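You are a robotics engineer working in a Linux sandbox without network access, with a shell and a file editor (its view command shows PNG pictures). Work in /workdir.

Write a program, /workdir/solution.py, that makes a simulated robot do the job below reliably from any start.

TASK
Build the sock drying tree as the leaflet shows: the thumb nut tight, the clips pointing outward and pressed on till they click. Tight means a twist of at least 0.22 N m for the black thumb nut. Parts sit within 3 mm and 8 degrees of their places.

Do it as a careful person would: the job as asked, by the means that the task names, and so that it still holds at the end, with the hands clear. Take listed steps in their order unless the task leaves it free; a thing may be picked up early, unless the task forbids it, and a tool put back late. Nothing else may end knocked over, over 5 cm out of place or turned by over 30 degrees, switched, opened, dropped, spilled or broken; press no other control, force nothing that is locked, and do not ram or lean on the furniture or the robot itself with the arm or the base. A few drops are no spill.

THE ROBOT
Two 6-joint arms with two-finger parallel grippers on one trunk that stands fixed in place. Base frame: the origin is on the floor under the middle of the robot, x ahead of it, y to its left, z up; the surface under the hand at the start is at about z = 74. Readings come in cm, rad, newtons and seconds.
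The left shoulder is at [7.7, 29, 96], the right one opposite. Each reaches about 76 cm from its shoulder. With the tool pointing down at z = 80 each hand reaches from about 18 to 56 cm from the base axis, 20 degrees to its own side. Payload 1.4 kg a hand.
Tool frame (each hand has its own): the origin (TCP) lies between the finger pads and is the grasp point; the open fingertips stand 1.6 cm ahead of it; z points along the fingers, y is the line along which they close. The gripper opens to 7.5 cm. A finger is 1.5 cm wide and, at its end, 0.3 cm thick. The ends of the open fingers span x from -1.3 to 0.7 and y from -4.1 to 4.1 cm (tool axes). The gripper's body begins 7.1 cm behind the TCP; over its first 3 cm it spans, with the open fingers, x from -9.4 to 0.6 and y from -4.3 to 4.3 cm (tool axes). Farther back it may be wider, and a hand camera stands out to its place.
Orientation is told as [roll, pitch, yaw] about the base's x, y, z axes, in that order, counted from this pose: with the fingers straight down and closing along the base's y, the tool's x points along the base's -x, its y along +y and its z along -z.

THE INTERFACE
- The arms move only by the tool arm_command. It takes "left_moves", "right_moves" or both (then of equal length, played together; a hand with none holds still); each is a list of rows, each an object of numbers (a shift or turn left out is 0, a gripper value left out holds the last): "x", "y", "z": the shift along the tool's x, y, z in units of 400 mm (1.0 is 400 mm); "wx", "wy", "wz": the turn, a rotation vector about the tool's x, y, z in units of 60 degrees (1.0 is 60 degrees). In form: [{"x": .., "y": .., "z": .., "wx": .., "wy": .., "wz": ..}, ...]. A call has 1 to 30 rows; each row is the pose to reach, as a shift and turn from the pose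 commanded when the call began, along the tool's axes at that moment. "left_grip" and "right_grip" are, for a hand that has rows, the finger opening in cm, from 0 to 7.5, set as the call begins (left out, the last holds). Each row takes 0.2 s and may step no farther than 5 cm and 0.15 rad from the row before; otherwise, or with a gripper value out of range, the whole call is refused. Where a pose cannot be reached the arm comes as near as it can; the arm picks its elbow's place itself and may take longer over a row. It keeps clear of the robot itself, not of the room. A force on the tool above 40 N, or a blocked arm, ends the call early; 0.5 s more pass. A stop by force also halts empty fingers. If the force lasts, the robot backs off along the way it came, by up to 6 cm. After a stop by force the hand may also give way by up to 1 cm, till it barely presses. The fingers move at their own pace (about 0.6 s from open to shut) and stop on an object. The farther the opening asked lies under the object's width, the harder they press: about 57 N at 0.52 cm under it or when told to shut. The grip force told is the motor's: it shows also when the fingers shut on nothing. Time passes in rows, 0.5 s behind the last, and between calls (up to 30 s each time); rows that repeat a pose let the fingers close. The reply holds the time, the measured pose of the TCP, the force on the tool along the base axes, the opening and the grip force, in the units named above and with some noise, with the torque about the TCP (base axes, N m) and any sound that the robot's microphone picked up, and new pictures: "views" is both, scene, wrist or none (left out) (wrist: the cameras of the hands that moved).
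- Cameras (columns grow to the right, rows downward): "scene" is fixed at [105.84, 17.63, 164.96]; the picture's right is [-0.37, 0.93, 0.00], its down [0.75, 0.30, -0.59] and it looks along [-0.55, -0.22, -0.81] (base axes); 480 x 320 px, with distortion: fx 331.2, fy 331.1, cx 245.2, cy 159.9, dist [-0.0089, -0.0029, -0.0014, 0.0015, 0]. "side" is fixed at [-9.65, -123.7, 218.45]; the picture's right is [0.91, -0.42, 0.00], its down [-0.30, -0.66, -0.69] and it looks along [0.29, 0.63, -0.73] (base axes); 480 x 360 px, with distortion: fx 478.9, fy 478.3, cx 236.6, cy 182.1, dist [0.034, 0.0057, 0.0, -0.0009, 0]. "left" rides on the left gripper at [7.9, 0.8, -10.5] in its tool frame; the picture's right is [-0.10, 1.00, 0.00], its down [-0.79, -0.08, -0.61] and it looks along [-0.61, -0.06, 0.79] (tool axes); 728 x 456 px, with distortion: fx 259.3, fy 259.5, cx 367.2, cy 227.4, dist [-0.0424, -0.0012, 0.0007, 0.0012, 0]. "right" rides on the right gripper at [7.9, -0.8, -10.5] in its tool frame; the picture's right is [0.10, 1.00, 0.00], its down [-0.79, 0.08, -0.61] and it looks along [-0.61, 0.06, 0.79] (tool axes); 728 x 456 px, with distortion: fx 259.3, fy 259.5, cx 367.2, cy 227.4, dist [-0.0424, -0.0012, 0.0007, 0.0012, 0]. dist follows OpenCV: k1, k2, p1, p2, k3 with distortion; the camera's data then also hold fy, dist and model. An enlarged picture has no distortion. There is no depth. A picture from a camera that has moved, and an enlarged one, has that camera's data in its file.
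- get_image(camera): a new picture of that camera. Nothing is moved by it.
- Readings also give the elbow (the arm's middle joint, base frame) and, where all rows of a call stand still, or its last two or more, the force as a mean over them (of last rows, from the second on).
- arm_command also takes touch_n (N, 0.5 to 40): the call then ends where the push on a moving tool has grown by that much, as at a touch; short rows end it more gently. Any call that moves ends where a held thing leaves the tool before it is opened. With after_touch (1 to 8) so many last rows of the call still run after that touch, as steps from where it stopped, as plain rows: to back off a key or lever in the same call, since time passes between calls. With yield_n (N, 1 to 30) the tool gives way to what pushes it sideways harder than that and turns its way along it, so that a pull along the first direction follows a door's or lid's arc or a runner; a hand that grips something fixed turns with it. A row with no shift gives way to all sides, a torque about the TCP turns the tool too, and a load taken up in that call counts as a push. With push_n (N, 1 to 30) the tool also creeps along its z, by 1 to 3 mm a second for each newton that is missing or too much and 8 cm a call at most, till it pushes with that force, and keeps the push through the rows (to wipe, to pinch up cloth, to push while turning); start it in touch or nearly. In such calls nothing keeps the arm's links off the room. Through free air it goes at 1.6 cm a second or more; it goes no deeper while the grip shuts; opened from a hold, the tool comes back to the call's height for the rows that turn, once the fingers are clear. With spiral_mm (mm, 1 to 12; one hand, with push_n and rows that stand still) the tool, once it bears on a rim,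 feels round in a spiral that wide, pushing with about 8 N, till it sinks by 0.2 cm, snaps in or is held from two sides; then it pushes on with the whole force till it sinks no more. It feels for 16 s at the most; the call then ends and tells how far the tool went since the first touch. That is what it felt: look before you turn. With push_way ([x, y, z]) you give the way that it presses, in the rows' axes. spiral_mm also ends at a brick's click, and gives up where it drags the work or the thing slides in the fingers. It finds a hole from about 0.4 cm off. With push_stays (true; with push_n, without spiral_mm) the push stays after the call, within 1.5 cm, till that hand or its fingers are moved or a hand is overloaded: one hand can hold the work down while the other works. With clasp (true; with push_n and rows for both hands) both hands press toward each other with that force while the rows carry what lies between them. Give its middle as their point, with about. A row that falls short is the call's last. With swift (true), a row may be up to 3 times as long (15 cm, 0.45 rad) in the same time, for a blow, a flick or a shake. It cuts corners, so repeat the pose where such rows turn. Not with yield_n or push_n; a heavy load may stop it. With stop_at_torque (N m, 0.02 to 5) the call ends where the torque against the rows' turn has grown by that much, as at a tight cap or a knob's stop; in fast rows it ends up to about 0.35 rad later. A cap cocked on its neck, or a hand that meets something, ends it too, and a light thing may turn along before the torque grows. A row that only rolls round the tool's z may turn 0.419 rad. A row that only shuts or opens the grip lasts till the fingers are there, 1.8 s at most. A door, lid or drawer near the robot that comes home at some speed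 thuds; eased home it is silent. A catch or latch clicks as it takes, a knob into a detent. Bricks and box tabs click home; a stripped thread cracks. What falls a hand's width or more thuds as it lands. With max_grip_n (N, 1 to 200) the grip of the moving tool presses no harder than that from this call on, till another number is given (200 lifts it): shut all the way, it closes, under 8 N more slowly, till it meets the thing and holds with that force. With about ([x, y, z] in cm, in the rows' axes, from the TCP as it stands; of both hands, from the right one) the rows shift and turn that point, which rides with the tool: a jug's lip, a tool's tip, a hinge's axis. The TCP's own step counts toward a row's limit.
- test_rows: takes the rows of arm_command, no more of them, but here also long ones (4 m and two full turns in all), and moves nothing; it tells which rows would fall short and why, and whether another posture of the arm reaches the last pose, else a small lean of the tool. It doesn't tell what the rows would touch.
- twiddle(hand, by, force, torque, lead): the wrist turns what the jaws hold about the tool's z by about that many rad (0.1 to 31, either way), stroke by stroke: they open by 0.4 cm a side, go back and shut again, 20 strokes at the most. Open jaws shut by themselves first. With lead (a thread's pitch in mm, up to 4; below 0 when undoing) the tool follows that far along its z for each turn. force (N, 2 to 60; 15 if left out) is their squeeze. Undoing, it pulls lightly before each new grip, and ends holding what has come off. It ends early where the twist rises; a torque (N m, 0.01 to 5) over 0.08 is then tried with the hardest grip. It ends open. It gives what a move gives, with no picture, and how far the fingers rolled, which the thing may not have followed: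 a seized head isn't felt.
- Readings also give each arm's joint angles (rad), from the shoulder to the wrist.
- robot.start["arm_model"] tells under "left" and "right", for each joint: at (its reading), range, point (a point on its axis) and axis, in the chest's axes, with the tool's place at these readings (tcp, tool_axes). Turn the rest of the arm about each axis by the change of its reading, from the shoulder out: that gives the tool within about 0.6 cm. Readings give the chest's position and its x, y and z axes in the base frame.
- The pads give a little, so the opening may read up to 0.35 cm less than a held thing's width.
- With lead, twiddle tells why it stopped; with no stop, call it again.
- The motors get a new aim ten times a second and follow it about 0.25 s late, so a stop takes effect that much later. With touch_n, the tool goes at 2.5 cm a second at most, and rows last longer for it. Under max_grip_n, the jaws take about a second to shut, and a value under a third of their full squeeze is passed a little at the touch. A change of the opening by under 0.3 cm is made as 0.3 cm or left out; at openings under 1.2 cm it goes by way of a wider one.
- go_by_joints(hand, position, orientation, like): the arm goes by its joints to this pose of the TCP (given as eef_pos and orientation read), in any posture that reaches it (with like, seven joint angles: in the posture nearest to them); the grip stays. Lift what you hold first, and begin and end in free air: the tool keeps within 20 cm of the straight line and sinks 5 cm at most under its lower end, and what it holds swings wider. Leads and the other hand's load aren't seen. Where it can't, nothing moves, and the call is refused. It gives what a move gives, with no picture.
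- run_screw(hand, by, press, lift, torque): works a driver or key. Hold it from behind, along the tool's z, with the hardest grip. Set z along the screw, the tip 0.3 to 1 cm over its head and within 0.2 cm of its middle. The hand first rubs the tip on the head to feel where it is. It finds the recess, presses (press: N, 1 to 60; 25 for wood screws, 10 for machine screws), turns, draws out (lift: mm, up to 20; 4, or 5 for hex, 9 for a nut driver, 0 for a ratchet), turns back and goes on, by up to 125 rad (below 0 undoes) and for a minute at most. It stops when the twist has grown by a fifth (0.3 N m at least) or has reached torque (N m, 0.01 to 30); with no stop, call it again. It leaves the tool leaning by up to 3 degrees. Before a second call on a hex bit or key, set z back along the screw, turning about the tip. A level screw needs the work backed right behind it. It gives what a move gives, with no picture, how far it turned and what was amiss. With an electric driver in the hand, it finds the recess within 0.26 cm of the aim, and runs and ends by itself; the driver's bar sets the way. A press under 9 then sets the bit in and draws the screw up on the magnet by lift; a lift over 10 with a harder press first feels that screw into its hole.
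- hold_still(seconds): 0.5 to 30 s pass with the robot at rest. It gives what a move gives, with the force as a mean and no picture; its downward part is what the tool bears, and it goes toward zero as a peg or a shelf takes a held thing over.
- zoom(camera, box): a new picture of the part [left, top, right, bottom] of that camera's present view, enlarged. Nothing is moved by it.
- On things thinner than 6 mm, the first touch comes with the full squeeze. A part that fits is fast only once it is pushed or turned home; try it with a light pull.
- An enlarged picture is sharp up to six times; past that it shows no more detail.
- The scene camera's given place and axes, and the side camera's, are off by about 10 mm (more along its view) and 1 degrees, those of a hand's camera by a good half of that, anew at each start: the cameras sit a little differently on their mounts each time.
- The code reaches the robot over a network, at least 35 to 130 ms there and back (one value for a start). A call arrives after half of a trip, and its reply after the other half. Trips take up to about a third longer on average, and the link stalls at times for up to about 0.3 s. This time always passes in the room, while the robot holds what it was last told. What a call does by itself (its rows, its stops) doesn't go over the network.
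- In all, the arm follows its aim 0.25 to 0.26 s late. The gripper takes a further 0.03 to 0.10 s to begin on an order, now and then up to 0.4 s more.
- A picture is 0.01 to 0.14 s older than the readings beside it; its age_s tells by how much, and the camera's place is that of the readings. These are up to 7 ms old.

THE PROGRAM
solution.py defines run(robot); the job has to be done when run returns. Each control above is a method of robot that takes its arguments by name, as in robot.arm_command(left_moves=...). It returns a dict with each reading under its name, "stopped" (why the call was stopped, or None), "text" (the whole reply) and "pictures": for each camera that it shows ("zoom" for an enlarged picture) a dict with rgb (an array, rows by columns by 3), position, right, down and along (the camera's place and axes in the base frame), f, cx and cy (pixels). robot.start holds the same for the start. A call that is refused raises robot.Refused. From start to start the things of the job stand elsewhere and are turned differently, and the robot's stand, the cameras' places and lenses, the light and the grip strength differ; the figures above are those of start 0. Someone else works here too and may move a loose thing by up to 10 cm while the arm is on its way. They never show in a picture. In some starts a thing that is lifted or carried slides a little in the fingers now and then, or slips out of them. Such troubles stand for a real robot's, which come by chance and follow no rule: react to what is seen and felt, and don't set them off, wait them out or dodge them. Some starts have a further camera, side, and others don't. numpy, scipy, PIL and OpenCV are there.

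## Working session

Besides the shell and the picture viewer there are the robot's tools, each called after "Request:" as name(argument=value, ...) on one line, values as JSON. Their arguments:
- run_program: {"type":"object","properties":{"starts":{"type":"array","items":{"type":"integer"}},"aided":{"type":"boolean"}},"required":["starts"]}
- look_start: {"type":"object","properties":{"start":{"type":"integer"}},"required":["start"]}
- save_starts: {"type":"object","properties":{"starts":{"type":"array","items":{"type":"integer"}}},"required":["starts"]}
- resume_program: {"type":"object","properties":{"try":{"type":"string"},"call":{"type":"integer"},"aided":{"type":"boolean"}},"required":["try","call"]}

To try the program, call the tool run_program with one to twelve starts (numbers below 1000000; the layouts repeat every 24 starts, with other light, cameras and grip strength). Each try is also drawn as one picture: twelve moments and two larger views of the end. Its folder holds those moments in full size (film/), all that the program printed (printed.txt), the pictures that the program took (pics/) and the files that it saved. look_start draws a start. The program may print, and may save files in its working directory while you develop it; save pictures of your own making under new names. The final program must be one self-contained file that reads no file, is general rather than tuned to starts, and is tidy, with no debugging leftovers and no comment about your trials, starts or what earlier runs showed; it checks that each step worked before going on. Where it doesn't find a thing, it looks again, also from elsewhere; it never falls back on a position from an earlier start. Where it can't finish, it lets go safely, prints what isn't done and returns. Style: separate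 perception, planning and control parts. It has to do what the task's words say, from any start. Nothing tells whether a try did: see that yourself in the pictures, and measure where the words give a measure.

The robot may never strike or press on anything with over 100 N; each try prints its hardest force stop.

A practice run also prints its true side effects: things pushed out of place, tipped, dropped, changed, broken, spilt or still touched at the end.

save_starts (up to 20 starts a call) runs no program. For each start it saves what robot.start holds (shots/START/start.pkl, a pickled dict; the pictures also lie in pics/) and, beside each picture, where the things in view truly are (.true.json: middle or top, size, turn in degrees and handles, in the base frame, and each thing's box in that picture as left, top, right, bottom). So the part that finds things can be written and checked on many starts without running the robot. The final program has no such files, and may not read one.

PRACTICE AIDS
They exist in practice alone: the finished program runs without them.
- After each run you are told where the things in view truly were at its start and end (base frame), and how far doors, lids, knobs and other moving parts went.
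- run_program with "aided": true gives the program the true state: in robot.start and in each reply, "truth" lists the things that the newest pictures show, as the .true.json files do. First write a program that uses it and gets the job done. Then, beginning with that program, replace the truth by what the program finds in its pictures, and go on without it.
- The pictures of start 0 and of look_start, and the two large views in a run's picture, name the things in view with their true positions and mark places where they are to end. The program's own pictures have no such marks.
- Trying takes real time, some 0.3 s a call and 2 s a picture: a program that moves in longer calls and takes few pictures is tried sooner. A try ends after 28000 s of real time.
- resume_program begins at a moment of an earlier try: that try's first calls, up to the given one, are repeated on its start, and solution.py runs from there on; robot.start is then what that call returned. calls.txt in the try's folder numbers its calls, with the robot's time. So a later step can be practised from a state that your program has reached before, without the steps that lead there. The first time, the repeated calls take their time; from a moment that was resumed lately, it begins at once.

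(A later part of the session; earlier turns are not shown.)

```bash
cd /workdir && cat src/d_robot.py src/e_vision.py
```

```text
# ======================================================================================
# The robot's build: kinematics, and the hand's shape for seeing and for keeping clear
# ======================================================================================

SIDES = {"left": 1, "right": -1}
SHOULDER = np.array([6.0, 30.0, 96.0])
SHOULDER_OFFSET, UPPER_ARM, FOREARM, WRIST, ELBOW_BEND = 2.0, 26.4, 25.22, 7.39, 0.2402
TOOL_OFFSET = np.array([4.4, 0.0, 16.63])
JOINT_LOW = np.array([-2.58, -1.536, 0.42, -1.536, -1.536, -2.059])
JOINT_HIGH = np.array([2.58, 2.059, 3.054, 1.536, 1.536, 2.059])
JOINT_AXES = ((2, 1), (1, 1), (1, 1), (1, 1), (0, -1), (2, 1))      # axis of the link's frame, sense
STIFFNESS = np.array([80.0, 75.0, 80.0, 14.0, 10.0, 10.0])          # N m a rad
FRICTION_LAG = np.array([3, 8, 6.5, 3.5, 4.5, 5.5]) * 1e-3          # how far a moving joint trails its aim
LINK_WEIGHTS = ((1, (0, 0, 13), 15.0), (2, (0, 0, 12.6), 10.0), (4, (0, 0, 0), 8.5), (6, (-4.4, 0, -9), 7.0))
BODY = [block(pose(), 0, 160, 7), block(pose((5.3, 0, 0)), 83, 89, 0, 12, 46),     # trunk, beam, shoulders
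        *(block(pose((6, 30 * side, 0)), 89, 100, 7.5) for side in SIDES.values())]

OPEN, FINGER_FRONT, FINGER_TIP, PAD = 7.5, 0.62, 1.62, 1.1
FINGER_SECTIONS = ((FINGER_TIP, -0.55, 0.3), (0.38, -1.67, 0.505), (-1.06, -2.55, 0.754), (-4.96, -5.75, 2.38),
                   (-7.1, -9.4, 2.8))                               # z, x of the back, thickness


def shoulder(side):
    return SHOULDER * (1, side, 1)


def link_frames(q, side):
    """Frames of the six joints and of the tool, for one posture or an array of them."""
    q = np.asarray(q, float) + (0, 0, -ELBOW_BEND, ELBOW_BEND, 0, 0)
    origins = (shoulder(side), (SHOULDER_OFFSET, 0, 0), UPPER_ARM * UP, FOREARM * UP, WRIST * UP, (0, 0, 0))
    frames, frame = [], np.eye(4)
    for k, (axis, sense) in enumerate(JOINT_AXES):
        step = np.broadcast_to(pose(origins[k]), q.shape[:-1] + (4, 4)).copy()
        i, j, angle = (axis + 1) % 3, (axis + 2) % 3, sense * q[..., k]
        step[..., i, i] = step[..., j, j] = np.cos(angle)
        step[..., j, i], step[..., i, j] = np.sin(angle), -np.sin(angle)
        frame = frame @ step
        frames.append(frame)
    return frames + [frame @ pose(TOOL_OFFSET)]


def forward(q, side):
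    return link_frames(q, side)[-1]


def posture(tool, side):
    """Joint angles for one tool pose or an array of them; NaN where the arm is too short."""
    x, z = tool[..., :3, 0], tool[..., :3, 2]
    wrist = tool[..., :3, 3] - tool[..., :3, :3] @ TOOL_OFFSET - shoulder(side)
    swing = np.arctan2(wrist[..., 1], wrist[..., 0])
    out = np.stack([np.cos(swing), np.sin(swing), 0 * swing], -1)
    pitch = np.arctan2((z * out).sum(-1), z[..., 2]) % (2 * math.pi)
    ahead = (wrist * out).sum(-1) - SHOULDER_OFFSET - WRIST * np.sin(pitch)
    above = wrist[..., 2] - WRIST * np.cos(pitch)
    cosine = (ahead ** 2 + above ** 2 - UPPER_ARM ** 2 - FOREARM ** 2) / (2 * UPPER_ARM * FOREARM)
    bend = np.arccos(np.where(np.abs(cosine) < 1, cosine, np.nan))
    lean = np.arctan2(ahead, above) - np.arctan2(FOREARM * np.sin(bend), UPPER_ARM + FOREARM * np.cos(bend))
    sideways = np.arcsin(np.clip((z * np.cross(UP, out)).sum(-1), -1, 1))
    x_unrolled = out * np.cos(pitch)[..., None] - UP * np.sin(pitch)[..., None]
    roll = np.arctan2((x * np.cross(z, x_unrolled)).sum(-1), (x * x_unrolled).sum(-1))
    return np.stack([swing, lean, bend + ELBOW_BEND, pitch - lean - bend - ELBOW_BEND, sideways, roll], -1)


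def jacobian(q, side, point):
    """How a point that rides with the tool shifts and turns with each joint."""
    frames = link_frames(q, side)
    axes = np.array([sense * frame[:3, axis] for frame, (axis, sense) in zip(frames, JOINT_AXES)])
    levers = point - np.array([frame[:3, 3] for frame in frames[:6]])
    return np.vstack([np.cross(axes, levers).T, axes.T])


def weight_torques(q, side):
    frames, torques = link_frames(q, side), np.zeros(6)
    for link, centre, weight in LINK_WEIGHTS:
        torques -= weight / 100 * jacobian(q, side, apply(frames[link], centre))[2] * (np.arange(6) <= link)
    return torques


@lru_cache(maxsize=32)
def hand_shape(opening):
    shape = Shape("dark", 0.12)
    for sign in (1, -1):
        slices = [[(x, sign * (opening / 2 + y), z) for x in (FINGER_FRONT, back) for y in (thickness, 0)]
                  for z, back, thickness in FINGER_SECTIONS]
        for low, high in zip(slices, slices[1:]):
            shape.hull(low + high)
        shape.path([corners[0] for corners in slices[:4]])
        shape.path([corners[3] for corners in slices[:3]])
        shape.line(*[(FINGER_FRONT, sign * (opening / 2 + y), FINGER_TIP) for y in (0.02, 0.22)])
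    shape.prism([(x, y) for x in (-9.4, 0.7) for y in (-6.5, 6.5)], -18, -5.7)
    return shape


@lru_cache(maxsize=32)
def hand_balls(opening, side):
    """Centres and radii of balls that cover the hand and its camera, in the tool frame."""
    balls = []
    z, back, thickness = np.array(FINGER_SECTIONS[::-1]).T
    for level in (FINGER_TIP, 0.7, -0.5, -1.8, -3.1, -4.4, -5.7):
        rear, outer = np.interp(level, z, back), np.interp(level, z, thickness)
        for x in np.linspace(rear, FINGER_FRONT, 2 + int(-rear / 1.5)):
            balls += [(x, sign * (opening / 2 + outer), level, 0.0) for sign in (1, -1)]
    wide = max(3.2, opening / 2 + 1.3)
    balls += [(x, y, -8.4, 1.8) for x in (-0.6, -3.1, -5.6, -8.1) for y in np.linspace(-wide, wide, 4)]
    balls += [(-4.4, 0, -11.5, 3.8), (-4.4, 0, -16.6, 5.0), (-4.4, 0, -21, 9.5)]
    balls += [(x, 0.5 * side, -12.2, 1.5) for x in (0.5, 2.8, 5.1)] + [(8.5, 0.8 * side, -11.3, 2.2)]
    return np.array(balls)


# ======================================================================================
# Perception: pictures, colours, and the fit of a shape's edges to a picture
# ======================================================================================

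TABLE_TINT = np.array([0.6, 0.48, 0.375], np.float32)
COLOURS = {     # hue, saturation and brightness, once the table has been given its tint
    "table": ((12, 38), (0.22, 0.58), (0.2, 9)),
    "yellow": ((36, 65), (0.55, 1), (0.15, 9)),
    "green": ((100, 190), (0.13, 1), (0.1, 9)),
    "blue": ((200, 260), (0.3, 1), (0.08, 9)),
    "orange": ((0, 28), (0.57, 1), (0.2, 9)),
    "white": ((0, 360), (0, 0.2), (0.42, 9)),
    "grey": ((0, 360), (0, 0.25), (0.08, 0.55)),
    "dark": ((0, 360), (0, 1), (0, 0.24)),
}


def camera_pose(picture):
    axes = np.c_[picture["right"], picture["down"], picture["along"]]
    return pose(picture["position"], Rotation.from_matrix(axes).as_rotvec())


class Lens:
    """A camera's place and the way that it maps points to pixels."""

    def __init__(self, picture, place):
        self.place, self.eye = place, place[:3, 3]
        self.size = np.array(picture["rgb"].shape[1::-1])
        self.focal = np.array([picture["f"], picture.get("fy", picture["f"])], float)
        self.centre = np.array([picture["cx"], picture["cy"]], float)
        self.bend = np.array(picture.get("dist", np.zeros(5)), float)

    def local(self, points):
        return (np.asarray(points) - self.eye) @ self.place[:3, :3]

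    def pixels(self, points):
        local = self.local(points)
        flat = np.clip(local[..., :2] / np.maximum(local[..., 2:], 0.3), -1.9, 1.9)
        x, y, r2 = flat[..., 0], flat[..., 1], (flat ** 2).sum(-1)
        k1, k2, p1, p2, _ = self.bend
        scale = 1 + k1 * np.minimum(r2, 3.2) + k2 * np.minimum(r2, 3.2) ** 2
        bent = [x * scale + 2 * p1 * x * y + p2 * (r2 + 2 * x * x), y * scale + p1 * (r2 + 2 * y * y) + 2 * p2 * x * y]
        return np.stack(bent, -1) * self.focal + self.centre

    def shows(self, pixels, border=4):
        return ((pixels > border) & (pixels < self.size - 1 - border)).all(-1)

    def on_level(self, pixels, z):
        """Where the rays through these pixels meet a level plane."""
        flat = cv2.undistortPoints(((pixels - self.centre) / self.focal).reshape(-1, 1, 2), np.eye(3), self.bend)[:, 0]
        rays = np.c_[flat, np.ones(len(flat))] @ self.place[:3, :3].T
        return self.eye + rays * ((z - self.eye[2]) / np.minimum(rays[:, 2:], -1e-3))

    def silhouette(self, shape, place):
        image = np.zeros(self.size[::-1], np.uint8)
        for corners in shape.corners:
            cv2.fillConvexPoly(image, cv2.convexHull(self.pixels(apply(place, corners)).round().astype(np.int32)), 1)
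        return image

    def unhidden(self, points, blockers):
        """Which points are not behind one of the blockers, each a shape with its place."""
        seen = np.ones(len(points), bool)
        rays = points - self.eye
        lengths = np.linalg.norm(rays, axis=1)
        for shape, place in blockers:
            middle, radius = apply(place, shape.bounds[0]) - self.eye, shape.bounds[1] + 0.2
            share = np.clip(rays @ middle / lengths ** 2, 0, 1)
            near = seen & (np.linalg.norm(share[:, None] * rays - middle, axis=1) < radius)
            if near.any():
                back = inverse(place)
                seen[near] = ~shape.hides(apply(back, self.eye), apply(back, points[near]), 0.05)
        return seen


class View(Lens):
    def __init__(self, picture, place, gain):
        super().__init__(picture, place)
        self.gain, self.raw = gain, picture["rgb"]  # dev
        self.rgb = picture["rgb"].astype(np.float32) / 255 * gain
        self.hsv = cv2.cvtColor(cv2.GaussianBlur(self.rgb, (0, 0), 0.8), cv2.COLOR_RGB2HSV)
        table = self.mask("table")
        if table.mean() > 0.05:
            exposure = np.clip(TABLE_TINT[0] / np.percentile(self.hsv[..., 2][table], 65), 0.5, 1.5)
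            self.rgb *= exposure
            self.hsv[..., 2] *= exposure

    def mask(self, colour):
        low, high = np.array(COLOURS[colour], np.float32).T
        found = cv2.inRange(self.hsv, low, high + 1e-3) > 0
        if colour == "dark":
            found |= self.mask("grey") & (self.hsv[..., 2] < 0.4)
        return found


def colour_gain(pictures):
    """Factors for red, green and blue that give the table, in the upper part of the pictures, its tint."""
    pixels = np.vstack([picture["rgb"][:190:4, 120:-120:4].reshape(-1, 3) for picture in pictures]).astype(np.float32) / 255
    hue, saturation, value = cv2.cvtColor(pixels[None], cv2.COLOR_RGB2HSV)[0].T
    brown = (hue > 5) & (hue < 42) & (saturation > 0.15) & (saturation < 0.62) & (value > 0.15)
    return TABLE_TINT / np.median(pixels[brown] if brown.any() else pixels, 0)


def looked_up(image, pixels):
    columns, rows = np.clip(pixels.round().astype(int), 0, np.array(image.shape[1::-1]) - 1).T
    return image[rows, columns]


@dataclass
class Edges:
    """The visible edge points of a shape at a place."""
    points: np.ndarray      # in the shape's frame
    pixels: np.ndarray
    normals: np.ndarray     # across the edge in the picture; on the outline they point outward
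    outline: np.ndarray


def visible_edges(view, shape, place, blockers):
    eye = apply(inverse(place), view.eye)
    points, tangents = shape.edges(eye)
    world = apply(place, points)
    pixels = view.pixels(world)
    along = view.pixels(apply(place, points + 0.01 * tangents)) - pixels
    lengths = np.linalg.norm(along, axis=1)
    keep = view.shows(pixels) & (lengths > 0.003 * view.focal[0] / np.maximum(view.local(world)[:, 2], 1))
    keep &= ~shape.hides(eye, points, -0.012)
    keep[keep] = view.unhidden(world[keep], blockers)
    points, pixels, normals = points[keep], pixels[keep], along[keep, ::-1] * (-1, 1) / lengths[keep, None]
    body = view.silhouette(shape, place).astype(int)
    side = looked_up(body, pixels - 4 * normals) - looked_up(body, pixels + 4 * normals)
    return Edges(points, pixels, normals * np.where(side < 0, -1, 1)[:, None], (side != 0) & (points[:, 2] < shape.coloured_up_to))


def edge_offsets(image, pixels, normals, reach):
    """Along each normal, the offset and strength of the best edge within reach. In a mask it must fall outward."""
    steps = np.arange(-reach - 3, reach + 3.1, 0.5)
    profiles = 0
    for aside in (-1.5, 0, 1.5):
        grid = (pixels + aside * normals[:, ::-1] * (1, -1))[:, None] + steps[:, None] * normals[:, None]
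        profiles += cv2.remap(image, grid.astype(np.float32), None, cv2.INTER_LINEAR, borderMode=cv2.BORDER_REPLICATE) / 3
    if image.ndim == 2:
        strength = -gaussian_filter1d(profiles, 3, axis=1, order=1) * 12
    else:
        strength = np.linalg.norm(gaussian_filter1d(profiles, 1.6, axis=1, order=1), axis=2) * 45
    peak = (strength >= np.roll(strength, 1, 1)) & (strength > np.roll(strength, -1, 1)) & (np.abs(steps) <= reach)
    score = peak * strength * np.exp(-0.85 * (steps / reach) ** 2)
    rows, best = np.arange(len(pixels)), score.argmax(1).clip(1, len(steps) - 2)
    before, at, after = (strength[rows, best + k] for k in (-1, 0, 1))
    offsets = steps[best] + 0.25 * (before - after) / np.minimum(before - 2 * at + after, -1e-6)
    found = (score[rows, best] > 0) & (at > 0.25)
    return np.where(found, offsets, 0), np.where(found, np.minimum(at, 1), 0)


@dataclass
class Fit:
    place: np.ndarray
    information: np.ndarray     # what the picture alone tells about a shift and turn from that place
    pull: np.ndarray            # and the way in which it pulls
    seen: float = 0.0           # length of the visible edges
    outline: float = 0.0        # share of the outline that lies on an edge of the picture
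    detail: float = 0.0         # the same for all edges
    colour: float = 0.0         # share of the outline with the right colour inside

    @property
    def good(self):
        return self.seen > 2.5 and self.outline > 0.55 and self.colour > (0.2 if self.detail > 0.85 else 0.6)

    @property
    def exact(self):
        return self.good and min(self.outline, self.detail) > 0.8

    @property
    def merit(self):
        return self.outline + self.detail + self.colour


class Fitter:
    """Finds the place of a shape in a view, from a guess with its covariance."""

    MODEL_ERROR, PIXEL_ERROR, INDEPENDENT_POINTS = 0.015, 0.4, 20
    COARSE = ((True, 24), (True, 12), (True, 6))        # stages: by the colour's mask or not, reach in pixels
    FINE = ((False, 4), (False, 3), (False, 2.5))

    def __init__(self, view, shape, blockers):
        self.view, self.shape, self.blockers = view, shape, blockers
        self.mask = cv2.morphologyEx(view.mask(shape.colour).astype(np.float32), cv2.MORPH_CLOSE, np.ones((5, 5)))

    def fit(self, guess, spread, starts=()):
        """The best fit, begun at the guess or else at each of the starts."""
        spread = spread + np.diag([1e-6] * 3 + [1e-9] * 3)
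        fits = [self._refine(self._slide(start, spread), start, spread, self.COARSE + self.FINE) for start in (starts or [guess])]
        fits.append(self._refine(guess, guess, spread, ((False, 8),) + self.FINE))
        return max(fits, key=lambda fit: fit.merit)

    def _scale(self, place):
        """Pixels a cm."""
        return self.view.focal[0] / max(3.0, self.view.local(apply(place, self.shape.bounds[0]))[2])

    def _slide(self, place, spread):
        """Shifts the shape across the picture to where it best covers its colour."""
        view, scale = self.view, self._scale(place)
        across = view.place[:3, :2]
        doubt = 3 * scale * math.sqrt(np.linalg.eigvalsh(across.T @ spread[:3, :3] @ across).max())
        if doubt < 10:
            return place
        window = int(min(doubt, 240) / 3)
        body, field = view.silhouette(self.shape, place)[::3, ::3], (2 * self.mask - 1)[::3, ::3]
        for shape, at in self.blockers:
            if shape.colour in ("dark", self.shape.colour):
                field = field * (1 - view.silhouette(shape, at)[::3, ::3])
        template = 2.0 * body.astype(np.float32) - cv2.dilate(body, np.ones((9, 9)))
        scores = cv2.matchTemplate(np.pad(field, window), template, cv2.TM_CCORR)
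        offsets = np.stack(np.meshgrid(*[np.arange(-window, window + 1)] * 2), -1)
        scores = scores - 0.05 * body.sum() * (offsets ** 2).sum(-1) / window ** 2
        return shifted(place, across @ offsets.reshape(-1, 2)[scores.argmax()] * 3 / scale)

    def _refine(self, place, guess, spread, stages):
        prior = np.linalg.inv(spread)
        fit = Fit(place, np.zeros((6, 6)), np.zeros(6))
        for coarse, reach in stages:
            edges = visible_edges(self.view, self.shape, fit.place, self.blockers)
            use = edges.outline if coarse else np.ones(len(edges.points), bool)
            if use.sum() < 8:
                continue
            offsets, weights = edge_offsets(self.mask if coarse else self.view.rgb, edges.pixels[use], edges.normals[use], reach)
            found = edges.pixels[use] + offsets[:, None] * edges.normals[use]
            for _ in range(3):
                fit = self._step(fit.place, edges.points[use], found, edges.normals[use], weights, reach, guess, prior)
        return self._rate(fit)

    def _step(self, place, points, found, normals, weights, reach, guess, prior):
        view, scale = self.view, self._scale(place)
        world = apply(place, points)
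        local = view.local(world)
        misses = ((found - view.pixels(world)) * normals).sum(1)
        slopes = np.c_[normals, -(normals * local[:, :2]).sum(1) / local[:, 2]] * view.focal[0] / local[:, 2:]
        slopes = slopes @ view.place[:3, :3].T
        rows = np.c_[slopes, np.cross(world - place[:3, 3], slopes)]
        weights = weights / (1 + (misses / max(0.7, reach / 4)) ** 2)
        weights *= min(1, self.INDEPENDENT_POINTS / (weights.sum() + 1e-9))
        weights /= self.PIXEL_ERROR ** 2 + (self.MODEL_ERROR * scale) ** 2
        information, pull = rows.T @ (weights[:, None] * rows), rows.T @ (weights * misses)
        step = np.linalg.solve(information + prior, pull - prior @ between(guess, place))
        return Fit(nudged(place, step), information, pull - information @ step)

    def _rate(self, fit):
        edges = visible_edges(self.view, self.shape, fit.place, self.blockers)
        if edges.outline.sum() >= 8:
            tolerance = max(1.3, self.shape.roughness * self._scale(fit.place))
            offsets, weights = edge_offsets(self.view.rgb, edges.pixels, edges.normals, tolerance + 1)
            on_edge = (weights > 0) & (np.abs(offsets) < tolerance)
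            fit.seen = len(on_edge) * self.shape.spacing
            fit.outline, fit.detail = on_edge[edges.outline].mean(), on_edge.mean()
            fit.colour = looked_up(self.mask, edges.pixels - 5 * edges.normals)[edges.outline].mean()
        return fit


def candidates(view, hand_mask, wanted):
    """Kinds and rough places of the patches of a part's colour and size on the table; of wanted kinds, also cut ones."""
    table, found = view.mask("table"), []
    barred = cv2.dilate(hand_mask, np.ones((11, 11))) > 0
    barred[:2] = barred[-2:] = barred[:, :2] = barred[:, -2:] = True
    for kind in KINDS:
        mask = (view.mask(kind.shape.colour) & (hand_mask == 0)).astype(np.uint8)
        mask = cv2.morphologyEx(mask, cv2.MORPH_CLOSE, np.ones((3, 3)))
        if kind in (STAND, DRIP, NUT):
            mask = cv2.morphologyEx(mask, cv2.MORPH_OPEN, np.ones((5, 5)))
        count, labels, stats, _ = cv2.connectedComponentsWithStats(mask)
        for label in np.nonzero(stats[1:, 4] >= 20)[0] + 1:
            patch = labels == label
            around = (cv2.dilate(patch.astype(np.uint8), np.ones((11, 11))) > 0) & ~cv2.dilate(mask, np.ones((5, 5))).astype(bool)
            if barred[patch].any() and kind not in wanted or (table | barred)[around].mean() < 0.5 or table[around].mean() < 0.25:
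                continue
            spots = view.on_level(np.argwhere(patch)[:, ::-1].astype(float), TABLE + kind.middle[2])
            centre, (a, b), angle = cv2.minAreaRect(spots[:, :2].astype(np.float32))
            if 0.6 * kind.length < max(a, b) < 1.35 * kind.length + 2.5 and (kind.period > 3 or min(a, b) > 0.55 * kind.length):
                place = upright((*centre, TABLE), (angle + 90 * (b > a)) * DEG if kind.period > 3 else 0.0)
                found.append((kind, place @ pose((-kind.middle[0], 0, 0))))
    return found


def hex_scores(view, stand, yaws, blockers):
    """How well the corners of the stand's hexagon, at each of the yaws, lie on edges of the picture."""
    axis = apply(stand, np.linspace(POST_TOP + 0.5, HEX_TOP - 0.4, 30)[:, None] * UP)
    axis = axis[view.shows(view.pixels(axis)) & view.unhidden(axis, blockers)]
    if len(axis) < 12:
        return np.zeros(len(yaws))
    towards = math.atan2(*(view.eye - axis[0])[1::-1])
    away, aside = apart(view.eye, axis[0]), np.arange(-0.9, 0.9, 0.005)
    grid = view.pixels(axis[:, None] + aside[:, None] * heading(towards + math.pi / 2)).astype(np.float32)
    profile = cv2.remap(view.rgb, grid, None, cv2.INTER_LINEAR, borderMode=cv2.BORDER_REPLICATE)
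    strength = np.linalg.norm(np.median(gaussian_filter1d(profile, 3, axis=1, order=1), axis=0), axis=1) ** 0.5
    strength = strength / strength.mean() - 1
    shifts, scores, radius = np.arange(-0.1, 0.1, 0.005), [], 1 / math.sqrt(3)
    for yaw in yaws:
        corners = wrap(yaw + np.arange(30, 360, 60) * DEG - towards)
        corners = corners[np.abs(corners) < 120 * DEG - math.asin(0.5 / away)]
        across = radius * np.sin(corners) * away / (away - radius * np.cos(corners))
        scores.append(np.interp(shifts[:, None] + across, aside, strength).sum(1).max())
    return np.array(scores)


class TableMap:
    """Where the table's top ends, and where the leaflet stands on it, from views of it."""

    CELL, ORIGIN, SIZE = 0.5, np.array([10.0, -80.0]), (180, 320)

    def __init__(self, views):
        cells = np.stack(np.meshgrid(*map(np.arange, self.SIZE), indexing="ij"), -1)
        points = np.concatenate([self.ORIGIN + cells * self.CELL, np.full((*self.SIZE, 1), TABLE)], -1).reshape(-1, 3)
        table, white = np.zeros((2, len(points)), bool)
        saturations = []
        for view, hand_mask in views:
            pixels = view.pixels(points)
            seen = view.shows(pixels) & (looked_up(hand_mask, pixels) == 0)
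            table |= seen & looked_up(view.mask("table"), pixels)
            white |= seen & looked_up(view.mask("white"), pixels)
            saturations.append(np.ma.array(looked_up(view.hsv[..., 1], pixels), mask=~seen))
        table = cv2.morphologyEx(table.reshape(self.SIZE).astype(np.uint8), cv2.MORPH_OPEN, np.ones((5, 5)))
        self.leaflet = self._find_leaflet(table, white.reshape(self.SIZE) & (table == 0))
        saturation = np.ma.median(np.ma.array(saturations), 0).filled(0).reshape(self.SIZE)
        _, self.edges = max((self._find_edges(saturation, yaw * DEG) for yaw in range(-12, 13)), key=lambda each: each[0])

    def _find_edges(self, saturation, yaw):
        """How well the wood's colour falls off along lines of this heading; and the near, right and left edge."""
        ahead, aside, axes = np.arange(10, 62, self.CELL), np.arange(-74, 74, self.CELL), upright((0, 0, 0), yaw)[:2, :2].T
        points = ahead[:, None, None] * axes[0] + aside[:, None] * axes[1]
        image = looked_up(saturation.T, (points.reshape(-1, 2) - self.ORIGIN) / self.CELL).reshape(points.shape[:2])
        rise = np.median(gaussian_filter1d(image, 2, axis=0, order=1)[:, np.abs(aside + 10) < 45], 1)[ahead < 36]
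        rise_left = np.median(gaussian_filter1d(image, 2, axis=1, order=1)[ahead > 32], 0)
        near = ahead[np.nonzero(rise >= 0.7 * rise.max())[0].max(initial=0)]
        right = aside[(aside < -40) & (rise_left > 0.006)].max(initial=aside[0])
        left = aside[(aside > 30) & (rise_left < -0.006)].min(initial=aside[-1])
        return rise.max(), np.array([(*axes[0], -near), (*axes[1], -right), (*-axes[1], left)])

    def _find_leaflet(self, table, white):
        """The straight edge, as wide as the leaflet, with table before it and white behind it."""
        reach = int(LEAFLET_WIDTH / 2 / self.CELL) + 8
        x, y = np.mgrid[-reach:reach + 1, -reach:reach + 1] * self.CELL
        best, foot = 0.55, None
        for yaw in np.arange(-60, 61, 2) * DEG:
            behind, along = x * math.cos(yaw) + y * math.sin(yaw), np.abs(y * math.cos(yaw) - x * math.sin(yaw))
            strips = [((np.abs(behind - middle) < 1) & (along < LEAFLET_WIDTH / 2)).astype(np.float32) for middle in (-1, 1)]
            shares = [cv2.filter2D(image.astype(np.float32), -1, strip / strip.sum(), borderType=cv2.BORDER_CONSTANT)
                      for image, strip in zip((table, white), strips)]
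            score = shares[0] * shares[1]
            if score.max() > best:
                best = score.max()
                foot = upright((*(self.ORIGIN + np.array(np.unravel_index(score.argmax(), self.SIZE)) * self.CELL), TABLE), yaw)
        return foot

    def from_edge(self, points):
        """How far these points lie within the table's top."""
        return (points[..., :2] @ self.edges[:, :2].T + self.edges[:, 2]).min(-1)
```

```bash
cd /workdir && cat src/f_world.py src/g_eyes.py
```

```text
@dataclass(eq=False)
class Thing:
    kind: Kind
    place: np.ndarray
    slot: slice                 # its share of the estimator's state
    mounted: bool = False
    seat: "Seat" = None
    sightings: int = 0

    @property
    def middle(self):
        return apply(self.place, self.kind.middle)

    @property
    def sits(self):
        """Whether it is on its seat; the nut may still be at the top of its thread."""
        miss = self.seat.miss(self.place)
        turn = norm(miss[3:] if self.kind in (ARM, CLIP) else miss[3:5])
        return norm(miss[:2]) < 0.3 and -0.3 < miss[2] < 0.3 + THREAD * (self.kind is NUT) and turn < 8 * DEG


@dataclass(eq=False)
class Seat:
    """A place in the tree, with the heights above it at which the part's bore has to find something."""
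    anchor: Thing
    offset: np.ndarray
    gates: list

    @property
    def place(self):
        return self.anchor.place @ self.offset

    def miss(self, place):
        """The shift and turn of a place from the seat, along the seat's axes."""
        return between(np.eye(4), inverse(self.place) @ place)


class World:
    """A Kalman filter for the places of the things and for the errors of each arm's readings.

    An arm's true joint angles are the readings plus an offset, a sag under its own weight, and a
    wobble that fades as it moves on. Its camera sits a little off the given mount.
    """

    OFFSET, SAG, WOBBLE, MOUNT, PER_ARM, MOST_THINGS = 0, 6, 12, 18, 24, 24
    SAG_MEAN = np.array([0, 0.04, 0.06, 0.4, 0.4, 0]) * DEG
    WOBBLE_SIZE = np.array([0.08, 0.08, 0.08, 0.13, 0.13, 0.15]) * DEG
    PLAY = {HUB: ((0.03, 0.03, 0.01), np.array([0.7, 0.7, 2.5]) * DEG)}
    OTHER_PLAY = ((0.03, 0.03, 0.02), np.array([0.3, 0.3, 2.5]) * DEG)

    def __init__(self, mounts):
        self.mounts, self.things = dict(mounts), []
        self.errors = {name: np.r_[np.zeros(6), self.SAG_MEAN, np.zeros(6)] for name in SIDES}
        arm = np.r_[np.array([1, 1.5, 1.5, 2.5, 2, 2]) * DEG, self.SAG_MEAN * 0.8, self.WOBBLE_SIZE, [0.4] * 3, [0.6 * DEG] * 3]
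        self.covariance = np.diag(np.r_[arm, arm, np.zeros(6 * self.MOST_THINGS)] ** 2)
        self.table = None

    def _share(self, name, part):
        first = self.PER_ARM * list(SIDES).index(name) + part
        return slice(first, first + 6)

    def joint_errors(self, name, q):
        offset, sag, wobble = self.errors[name].reshape(3, 6)
        return offset + sag * weight_torques(q, SIDES[name]) + wobble

    def tool(self, name, q):
        """The true pose of the tool at these readings."""
        return forward(q + self.joint_errors(name, q), SIDES[name])

    def arm_moved(self, name, change):
        if change > 3e-3:
            kept, wobble = 0.9 * math.exp(-change / 0.25), self._share(name, self.WOBBLE)
            self.errors[name][self.WOBBLE:] *= kept
            self.covariance[wobble] *= kept
            self.covariance[:, wobble] *= kept
            self.covariance[wobble, wobble] += np.diag((1 - kept ** 2) * self.WOBBLE_SIZE ** 2)

    def loose(self, kind=None):
        return [thing for thing in self.things if not thing.mounted and kind in (None, thing.kind)]

    def mounted(self, kind):
        return [thing for thing in self.things if thing.mounted and thing.kind is kind]

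    def free_seats(self, kind):
        anchor_kind, offsets, gates = MOUNTS[kind]
        seats = [Seat(anchor, offset, gates) for anchor in self.mounted(anchor_kind) for offset in offsets]
        return [seat for seat in seats if all(apart(seat.place[:3, 3], thing.place[:3, 3]) > 1 for thing in self.mounted(kind))]

    def riders(self, anchor):
        """All that is mounted on a thing, and on that in turn."""
        direct = [thing for thing in self.things if thing.seat and thing.seat.anchor is anchor]
        return direct + [rider for thing in direct for rider in self.riders(thing)]

    def add(self, kind, place, shifts, turns, seat=None):
        taken = {thing.slot.start for thing in self.things}
        first = next(k for k in range(2 * self.PER_ARM, len(self.covariance), 6) if k not in taken)
        thing = Thing(kind, place, slice(first, first + 6), seat is not None, seat)
        self.covariance[thing.slot] = self.covariance[:, thing.slot] = 0
        self.things.append(thing)
        if seat:
            self._tie(thing)
        self.doubt(thing, shifts, turns)
        return thing

    def _tie(self, thing):
        """Makes a mounted part share the errors of what it is on."""
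        anchor = thing.seat.anchor
        carry = lever(thing.place[:3, 3] - anchor.place[:3, 3])
        self.covariance[thing.slot] = carry @ self.covariance[anchor.slot]
        self.covariance[:, thing.slot] = self.covariance[:, anchor.slot] @ carry.T

    def reseat(self, thing):
        """Forgets all but the turn of a mounted part, and of those on it: each is on its seat, within its play."""
        for each in [thing] + self.riders(thing):
            miss = each.seat.miss(each.place)
            each.place = each.seat.place @ upright(miss[2] * (each.kind is NUT) * UP, miss[5])
            self._tie(each)
            self.covariance[each.slot, each.slot] += self._variance(each, *self.PLAY.get(each.kind, self.OTHER_PLAY))

    def _variance(self, thing, shifts, turns):
        turn_shows = any(each.kind.period for each in [thing] + self.riders(thing))
        return np.diag(np.r_[shifts, turns[:2], turns[2] * turn_shows] ** 2)

    def doubt(self, thing, shifts, turns):
        """Allows for a move of a thing with all that is on it, by so much along and about the base's axes."""
        carry = np.zeros((len(self.covariance), 6))
        for each in [thing] + self.riders(thing):
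            carry[each.slot] = lever(each.place[:3, 3] - thing.place[:3, 3])
        self.covariance += carry @ self._variance(thing, shifts, turns) @ carry.T

    def _sensitivity(self, name, q, thing):
        """How each state shifts and turns the thing, or else the fingers, in the eyes of a camera."""
        rows, tool = np.zeros((6, len(self.covariance))), self.tool(name, q)
        point = (thing.place if thing else tool)[:3, 3]
        rows[:, self._share(name, self.MOUNT)] = -lever(point - (tool @ self.mounts[name])[:3, 3]) @ np.kron(np.eye(2), tool[:3, :3])
        if thing:
            joints = jacobian(q + self.joint_errors(name, q), SIDES[name], point)
            rows[:, self._share(name, self.OFFSET)] = rows[:, self._share(name, self.WOBBLE)] = -joints
            rows[:, self._share(name, self.SAG)] = -joints * weight_torques(q, SIDES[name])
            rows[:, thing.slot] = np.eye(6)
        return rows

    def spread(self, name, q, thing=None):
        rows = self._sensitivity(name, q, thing)
        return rows @ self.covariance @ rows.T

    def learn(self, name, q, fit, thing=None):
        """Takes in the fit of a thing, or else of the fingers, seen from the hand's camera."""
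        rows = self._sensitivity(name, q, thing)
        miss = between(thing.place if thing else self.tool(name, q), fit.place)
        cross = self.covariance @ rows.T
        gain = cross @ np.linalg.inv(np.eye(6) + fit.information @ rows @ cross)
        change = gain @ (fit.information @ miss + fit.pull)
        self.covariance -= gain @ fit.information @ cross.T
        self.covariance = (self.covariance + self.covariance.T) / 2
        for arm in SIDES:
            self.errors[arm] += change[self._share(arm, 0).start:self._share(arm, self.MOUNT).start]
            self.mounts[arm] = nudged(self.mounts[arm], change[self._share(arm, self.MOUNT)])
        for each in self.things:
            each.place = nudged(each.place, change[each.slot])
        if thing:
            thing.sightings += 1


class Eyes:
    """Takes pictures with the hands' cameras and keeps the world up to date with them."""

    def __init__(self, robot, world):
        self.robot, self.world = robot, world
        self.gains = {name: colour_gain([robot.start["pictures"][name]]) for name in SIDES}

    def lens(self, hand, tool=None):
        """The hand's camera, where it is now or where it would be with the tool at a pose."""
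        tool = hand.tool if tool is None else tool
        return Lens(self.robot.start["pictures"][hand.name], tool @ self.world.mounts[hand.name])

    def _view(self, hand, picture):
        hand.note_camera(camera_pose(picture))
        return View(picture, self.lens(hand).place, self.gains[hand.name])

    def wide_picture(self, hand):
        DEV.call()  # dev
        return self.robot.get_image(camera=hand.name)["pictures"][hand.name]

    def closeup(self, hand, points, slack):
        """An enlarged view of these points with some room round them; None if they don't show."""
        lens = self.lens(hand)
        pixels = lens.pixels(points)
        shown = lens.shows(pixels)
        if shown.mean() < 0.25:
            return None
        room = slack * lens.focal[0] / np.median(lens.local(points)[shown, 2]) + 3
        low, high = pixels[shown].min(0) - room, pixels[shown].max(0) + room
        size = lens.size * np.clip(((high - low) / lens.size).max(), 1 / 6, 0.98)
        corner = np.clip((low + high - size) / 2, 0, lens.size - size)
        DEV.call()  # dev
        return self._view(hand, self.robot.zoom(camera=hand.name, box=np.r_[corner, corner + size].round(1).tolist())["pictures"]["zoom"])

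    def blockers(self, hand, without=None, tool=None):
        tool = hand.tool if tool is None else tool
        found = [(hand_shape(round(hand.width, 2)), tool)]
        found += [(thing.kind.shape, thing.place) for thing in self.world.things if thing is not without]
        if hand.held and hand.held is not without:
            found.append((hand.held.kind.shape, tool @ hand.held.place))
        return found

    def sight_fingers(self, hand):
        """Finds out how the camera sits on the hand."""
        shape, spread = hand_shape(round(hand.width, 2)), self.world.spread(hand.name, hand.q)
        view = self.closeup(hand, apply(hand.tool, shape.points), 0.5)
        starts = [hand.tool @ pose(shift) for shift in np.vstack([np.zeros(3), np.eye(3), -np.eye(3)]) * 0.6]
        fit = Fitter(view, shape, []).fit(hand.tool, spread, starts)
        DEV.fit("fingers", view, shape, hand.tool, spread, [], starts, fit)  # dev
        if fit.exact:
            self.world.learn(hand.name, hand.q, fit)
        return fit.exact

    def sight(self, hand, thing, starts=(), move=None, mover=None):
        """Measures a thing where it is believed to be; failing that, allows for a move of it, or of what carries it."""
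        world, shape = self.world, thing.kind.shape
        spread = world.spread(hand.name, hand.q, thing)
        slack = min(1.5, 0.5 + 2 * math.sqrt(spread[:2, :2].trace())) + (move[0][0] if move else 0)
        view = self.closeup(hand, apply(thing.place, thing.kind.probes), slack)
        if view is None:
            return False
        fitter = Fitter(view, shape, self.blockers(hand, thing))
        fit = fitter.fit(thing.place, spread, starts)
        DEV.fit(thing.kind.name, view, shape, thing.place, spread, fitter.blockers, starts, fit)  # dev
        if move and not fit.exact:
            unmoved = world.covariance.copy()
            world.doubt(mover or thing, *move)
            wider = fitter.fit(thing.place, world.spread(hand.name, hand.q, thing), thing.kind.lookalikes(thing.place))
            DEV.fit(thing.kind.name + " moved", view, shape, thing.place, world.spread(hand.name, hand.q, thing), fitter.blockers, thing.kind.lookalikes(thing.place), wider)  # dev
            if wider.good and wider.merit > fit.merit + 0.1:
                fit = wider
            else:
                world.covariance = unmoved
        if fit.good:
            world.learn(hand.name, hand.q, fit, thing)
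        return fit.good

    def sight_held(self, hand):
        """Measures how the held part sits in the fingers, where it shows. It can slide along them and swing between them."""
        held, tool = hand.held, hand.tool
        shape, guess = held.kind.shape, tool @ held.place
        view = self.closeup(hand, apply(guess, held.kind.probes), 0.8)
        if view is None:
            return False
        fitter, pad = Fitter(view, shape, self.blockers(hand, held)), apply(inverse(held.place), (0, 0, PAD))
        carry = lever(guess[:3, 3] - apply(guess, pad))
        spread = carry @ spread_of(tool, (0.1, 0.06, 0.06), np.array([1, 1, 1.5]) * DEG) @ carry.T
        fit = fitter.fit(tool @ held.expected, spread)
        DEV.fit("held " + held.kind.name, view, shape, tool @ held.expected, spread, fitter.blockers, None, fit)  # dev
        if fit.seen < 6 and held.measured:
            return True
        if not (fit.exact and fit.outline > 0.85):
            starts = held.kind.lookalikes(guess) + [turned_about(guess, pad, angle * DEG * tool[:3, 1]) for angle in (-25, -12, 12, 25)]
            spread = carry @ spread_of(tool, (0.4, 0.08, 0.4), np.array([2, 8, 5]) * DEG) @ carry.T
            wider = fitter.fit(guess, spread, starts)
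            DEV.fit("held swung " + held.kind.name, view, shape, guess, spread, fitter.blockers, starts, wider)  # dev
            if wider.good and wider.merit > fit.merit + 0.1:
                fit, held.measured = wider, False
        if fit.good:
            turn = 0 if held.kind.period else -yaw_of(inverse(guess) @ fit.place)
            held.place = inverse(tool) @ fit.place @ upright((0, 0, 0), turn)
            held.expected, held.measured = held.expected if held.measured else held.place, True
        return fit.good

    def hex_scores(self, hand, stand, yaws):
        view = self.closeup(hand, apply(stand.place, np.linspace(POST_TOP, HEX_TOP, 9)[:, None] * UP), 0.8)
        scores = hex_scores(view, stand.place, yaws, self.blockers(hand, stand)) if view else np.zeros(len(yaws))
        DEV.hexagon(view, stand, yaws, scores, self.blockers(hand, stand))  # dev
        return scores

    def covered(self, hand, view):
        """The part of a view that the hand, its load and the tree take up."""
        mask = np.zeros(view.size[::-1], np.uint8)
        tree = [(thing.kind.shape, thing.place) for thing in self.world.things if thing.mounted]
        load = [(hand.held.kind.shape, hand.tool @ hand.held.place)] if hand.held else []
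        for shape, place in [(hand_shape(round(hand.width, 2)), hand.tool)] + load + tree:
            mask |= view.silhouette(shape, place)
        return cv2.dilate(mask, np.ones((7, 7)))

    def glance(self, hand, picture=None, again=0):
        """Brings the loose things in line with a wide view: measures new ones, and so many known ones again."""
        view = self._view(hand, picture or self.wide_picture(hand))
        covered, matched = self.covered(hand, view), []
        known = [thing.kind for thing in self.world.things] + ([hand.held.kind] if hand.held else [])
        wanted = [kind for kind in (STAND, DRIP, HUB) if kind not in known]
        found = [(kind, view.pixels(apply(place, kind.middle)), yaw_of(place)) for kind, place in candidates(view, covered, wanted)]
        DEV.glance(view, covered, found)  # dev
        for kind, pixel, yaw in sorted(found, key=lambda each: (each[0].count, -each[0].length)):
            middle = self.lens(hand).on_level(pixel[None], TABLE + kind.middle[2])[0]
            if min(apart(middle, shoulder(side)) for side in SIDES.values()) > 80 or self.world.mounted(kind) and kind.count == 1:
                continue
            thing = self._known(hand, kind, middle, yaw, matched)
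            if thing is None:
                thing = self._register(hand, kind, middle, yaw)
            elif again > 0 and (kind.count == 1 or thing.sightings < 3):
                again -= 1
                if not self.sight(hand, thing, [thing.place, shifted(thing.place, (middle - thing.middle) * (1, 1, 0))]):
                    thing = self._register(hand, kind, middle, yaw) or thing
            matched += [thing] if thing else []
        self._forget_absent(hand, view, covered, matched)

    def _known(self, hand, kind, middle, yaw, matched):
        for thing in sorted(self.world.loose(kind), key=lambda each: apart(each.middle, middle)):
            doubt = math.sqrt(self.world.spread(hand.name, hand.q, thing)[:2, :2].trace())
            aligned = kind.period < 3 or abs(wrap(yaw - yaw_of(thing.place), math.pi)) < 25 * DEG
            if thing not in matched and aligned and apart(thing.middle, middle) < 1.5 + 0.08 * kind.length + 2.5 * doubt:
                return thing
        return None

    def _register(self, hand, kind, middle, yaw):
        places = [upright((*middle[:2], TABLE), each) @ pose((-kind.middle[0], 0, 0)) for each in (yaw, yaw + math.pi)]
        starts = places if kind.period > 3 else kind.lookalikes(places[0])
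        thing = self.world.add(kind, starts[0], (5, 5, 0.01), np.array([0.05, 0.05, 15]) * DEG)
        view = self.closeup(hand, np.vstack([apply(start, kind.probes) for start in starts]), 1.2)
        spread = self.world.spread(hand.name, hand.q, thing)
        fitter = view and Fitter(view, kind.shape, self.blockers(hand, thing))
        fit = view and fitter.fit(starts[0], spread, starts)
        DEV.fit("new " + kind.name, view, kind.shape, starts[0], spread, fitter and fitter.blockers, starts, fit)  # dev
        if not (fit and fit.good and fit.outline > 0.65 and apart(apply(fit.place, kind.middle), middle) < 2 + kind.length / 2):
            self.world.things.remove(thing)
            return None
        thing.place = upright((*fit.place[:2, 3], TABLE), yaw_of(fit.place))
        self.world.learn(hand.name, hand.q, fit, thing)
        for twin in self.world.loose(kind):
            if twin is not thing and apart(twin.middle, thing.middle) < 2.0:
                self.world.things.remove(twin)
        return thing

    def _forget_absent(self, hand, view, covered, matched):
        lens, table = self.lens(hand), view.mask("table")
        for thing in self.world.loose():
            pixels = lens.pixels((apply(thing.place, thing.kind.probes) + thing.middle) / 2)
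            sure = self.world.spread(hand.name, hand.q, thing)[:2, :2].trace() < 0.3 ** 2
            if thing not in matched and sure and lens.shows(pixels).all() and not looked_up(covered, pixels).any():
                if looked_up(table, pixels).mean() > 0.85:
                    DEV.log("gone", thing.kind.name, thing.middle)  # dev
                    self.world.things.remove(thing)
        for kind in KINDS:
            held = hand.held is not None and hand.held.kind is kind
            spare = len(self.world.loose(kind)) + len(self.world.mounted(kind)) + held - kind.count
            fresh = [thing for thing in matched if thing.kind is kind and thing.sightings == 1]
            unseen = [thing for thing in self.world.loose(kind) if thing not in matched]
            unseen.sort(key=lambda thing: min((apart(thing.middle, each.middle) for each in fresh), default=0))
            for thing in unseen[:max(0, spare)]:
                DEV.log("surplus", thing.kind.name, thing.middle)  # dev
                self.world.things.remove(thing)

    def map_table(self, shots):
        """From wide pictures, each with its hand and that hand's readings."""
        views = []
        for hand, q, picture in shots:
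            tool = self.world.tool(hand.name, q)
            view = View(picture, self.lens(hand, tool).place, self.gains[hand.name])
            views.append((view, cv2.dilate(view.silhouette(hand_shape(OPEN), tool), np.ones((7, 7)))))
        self.world.table = TableMap(views)
```

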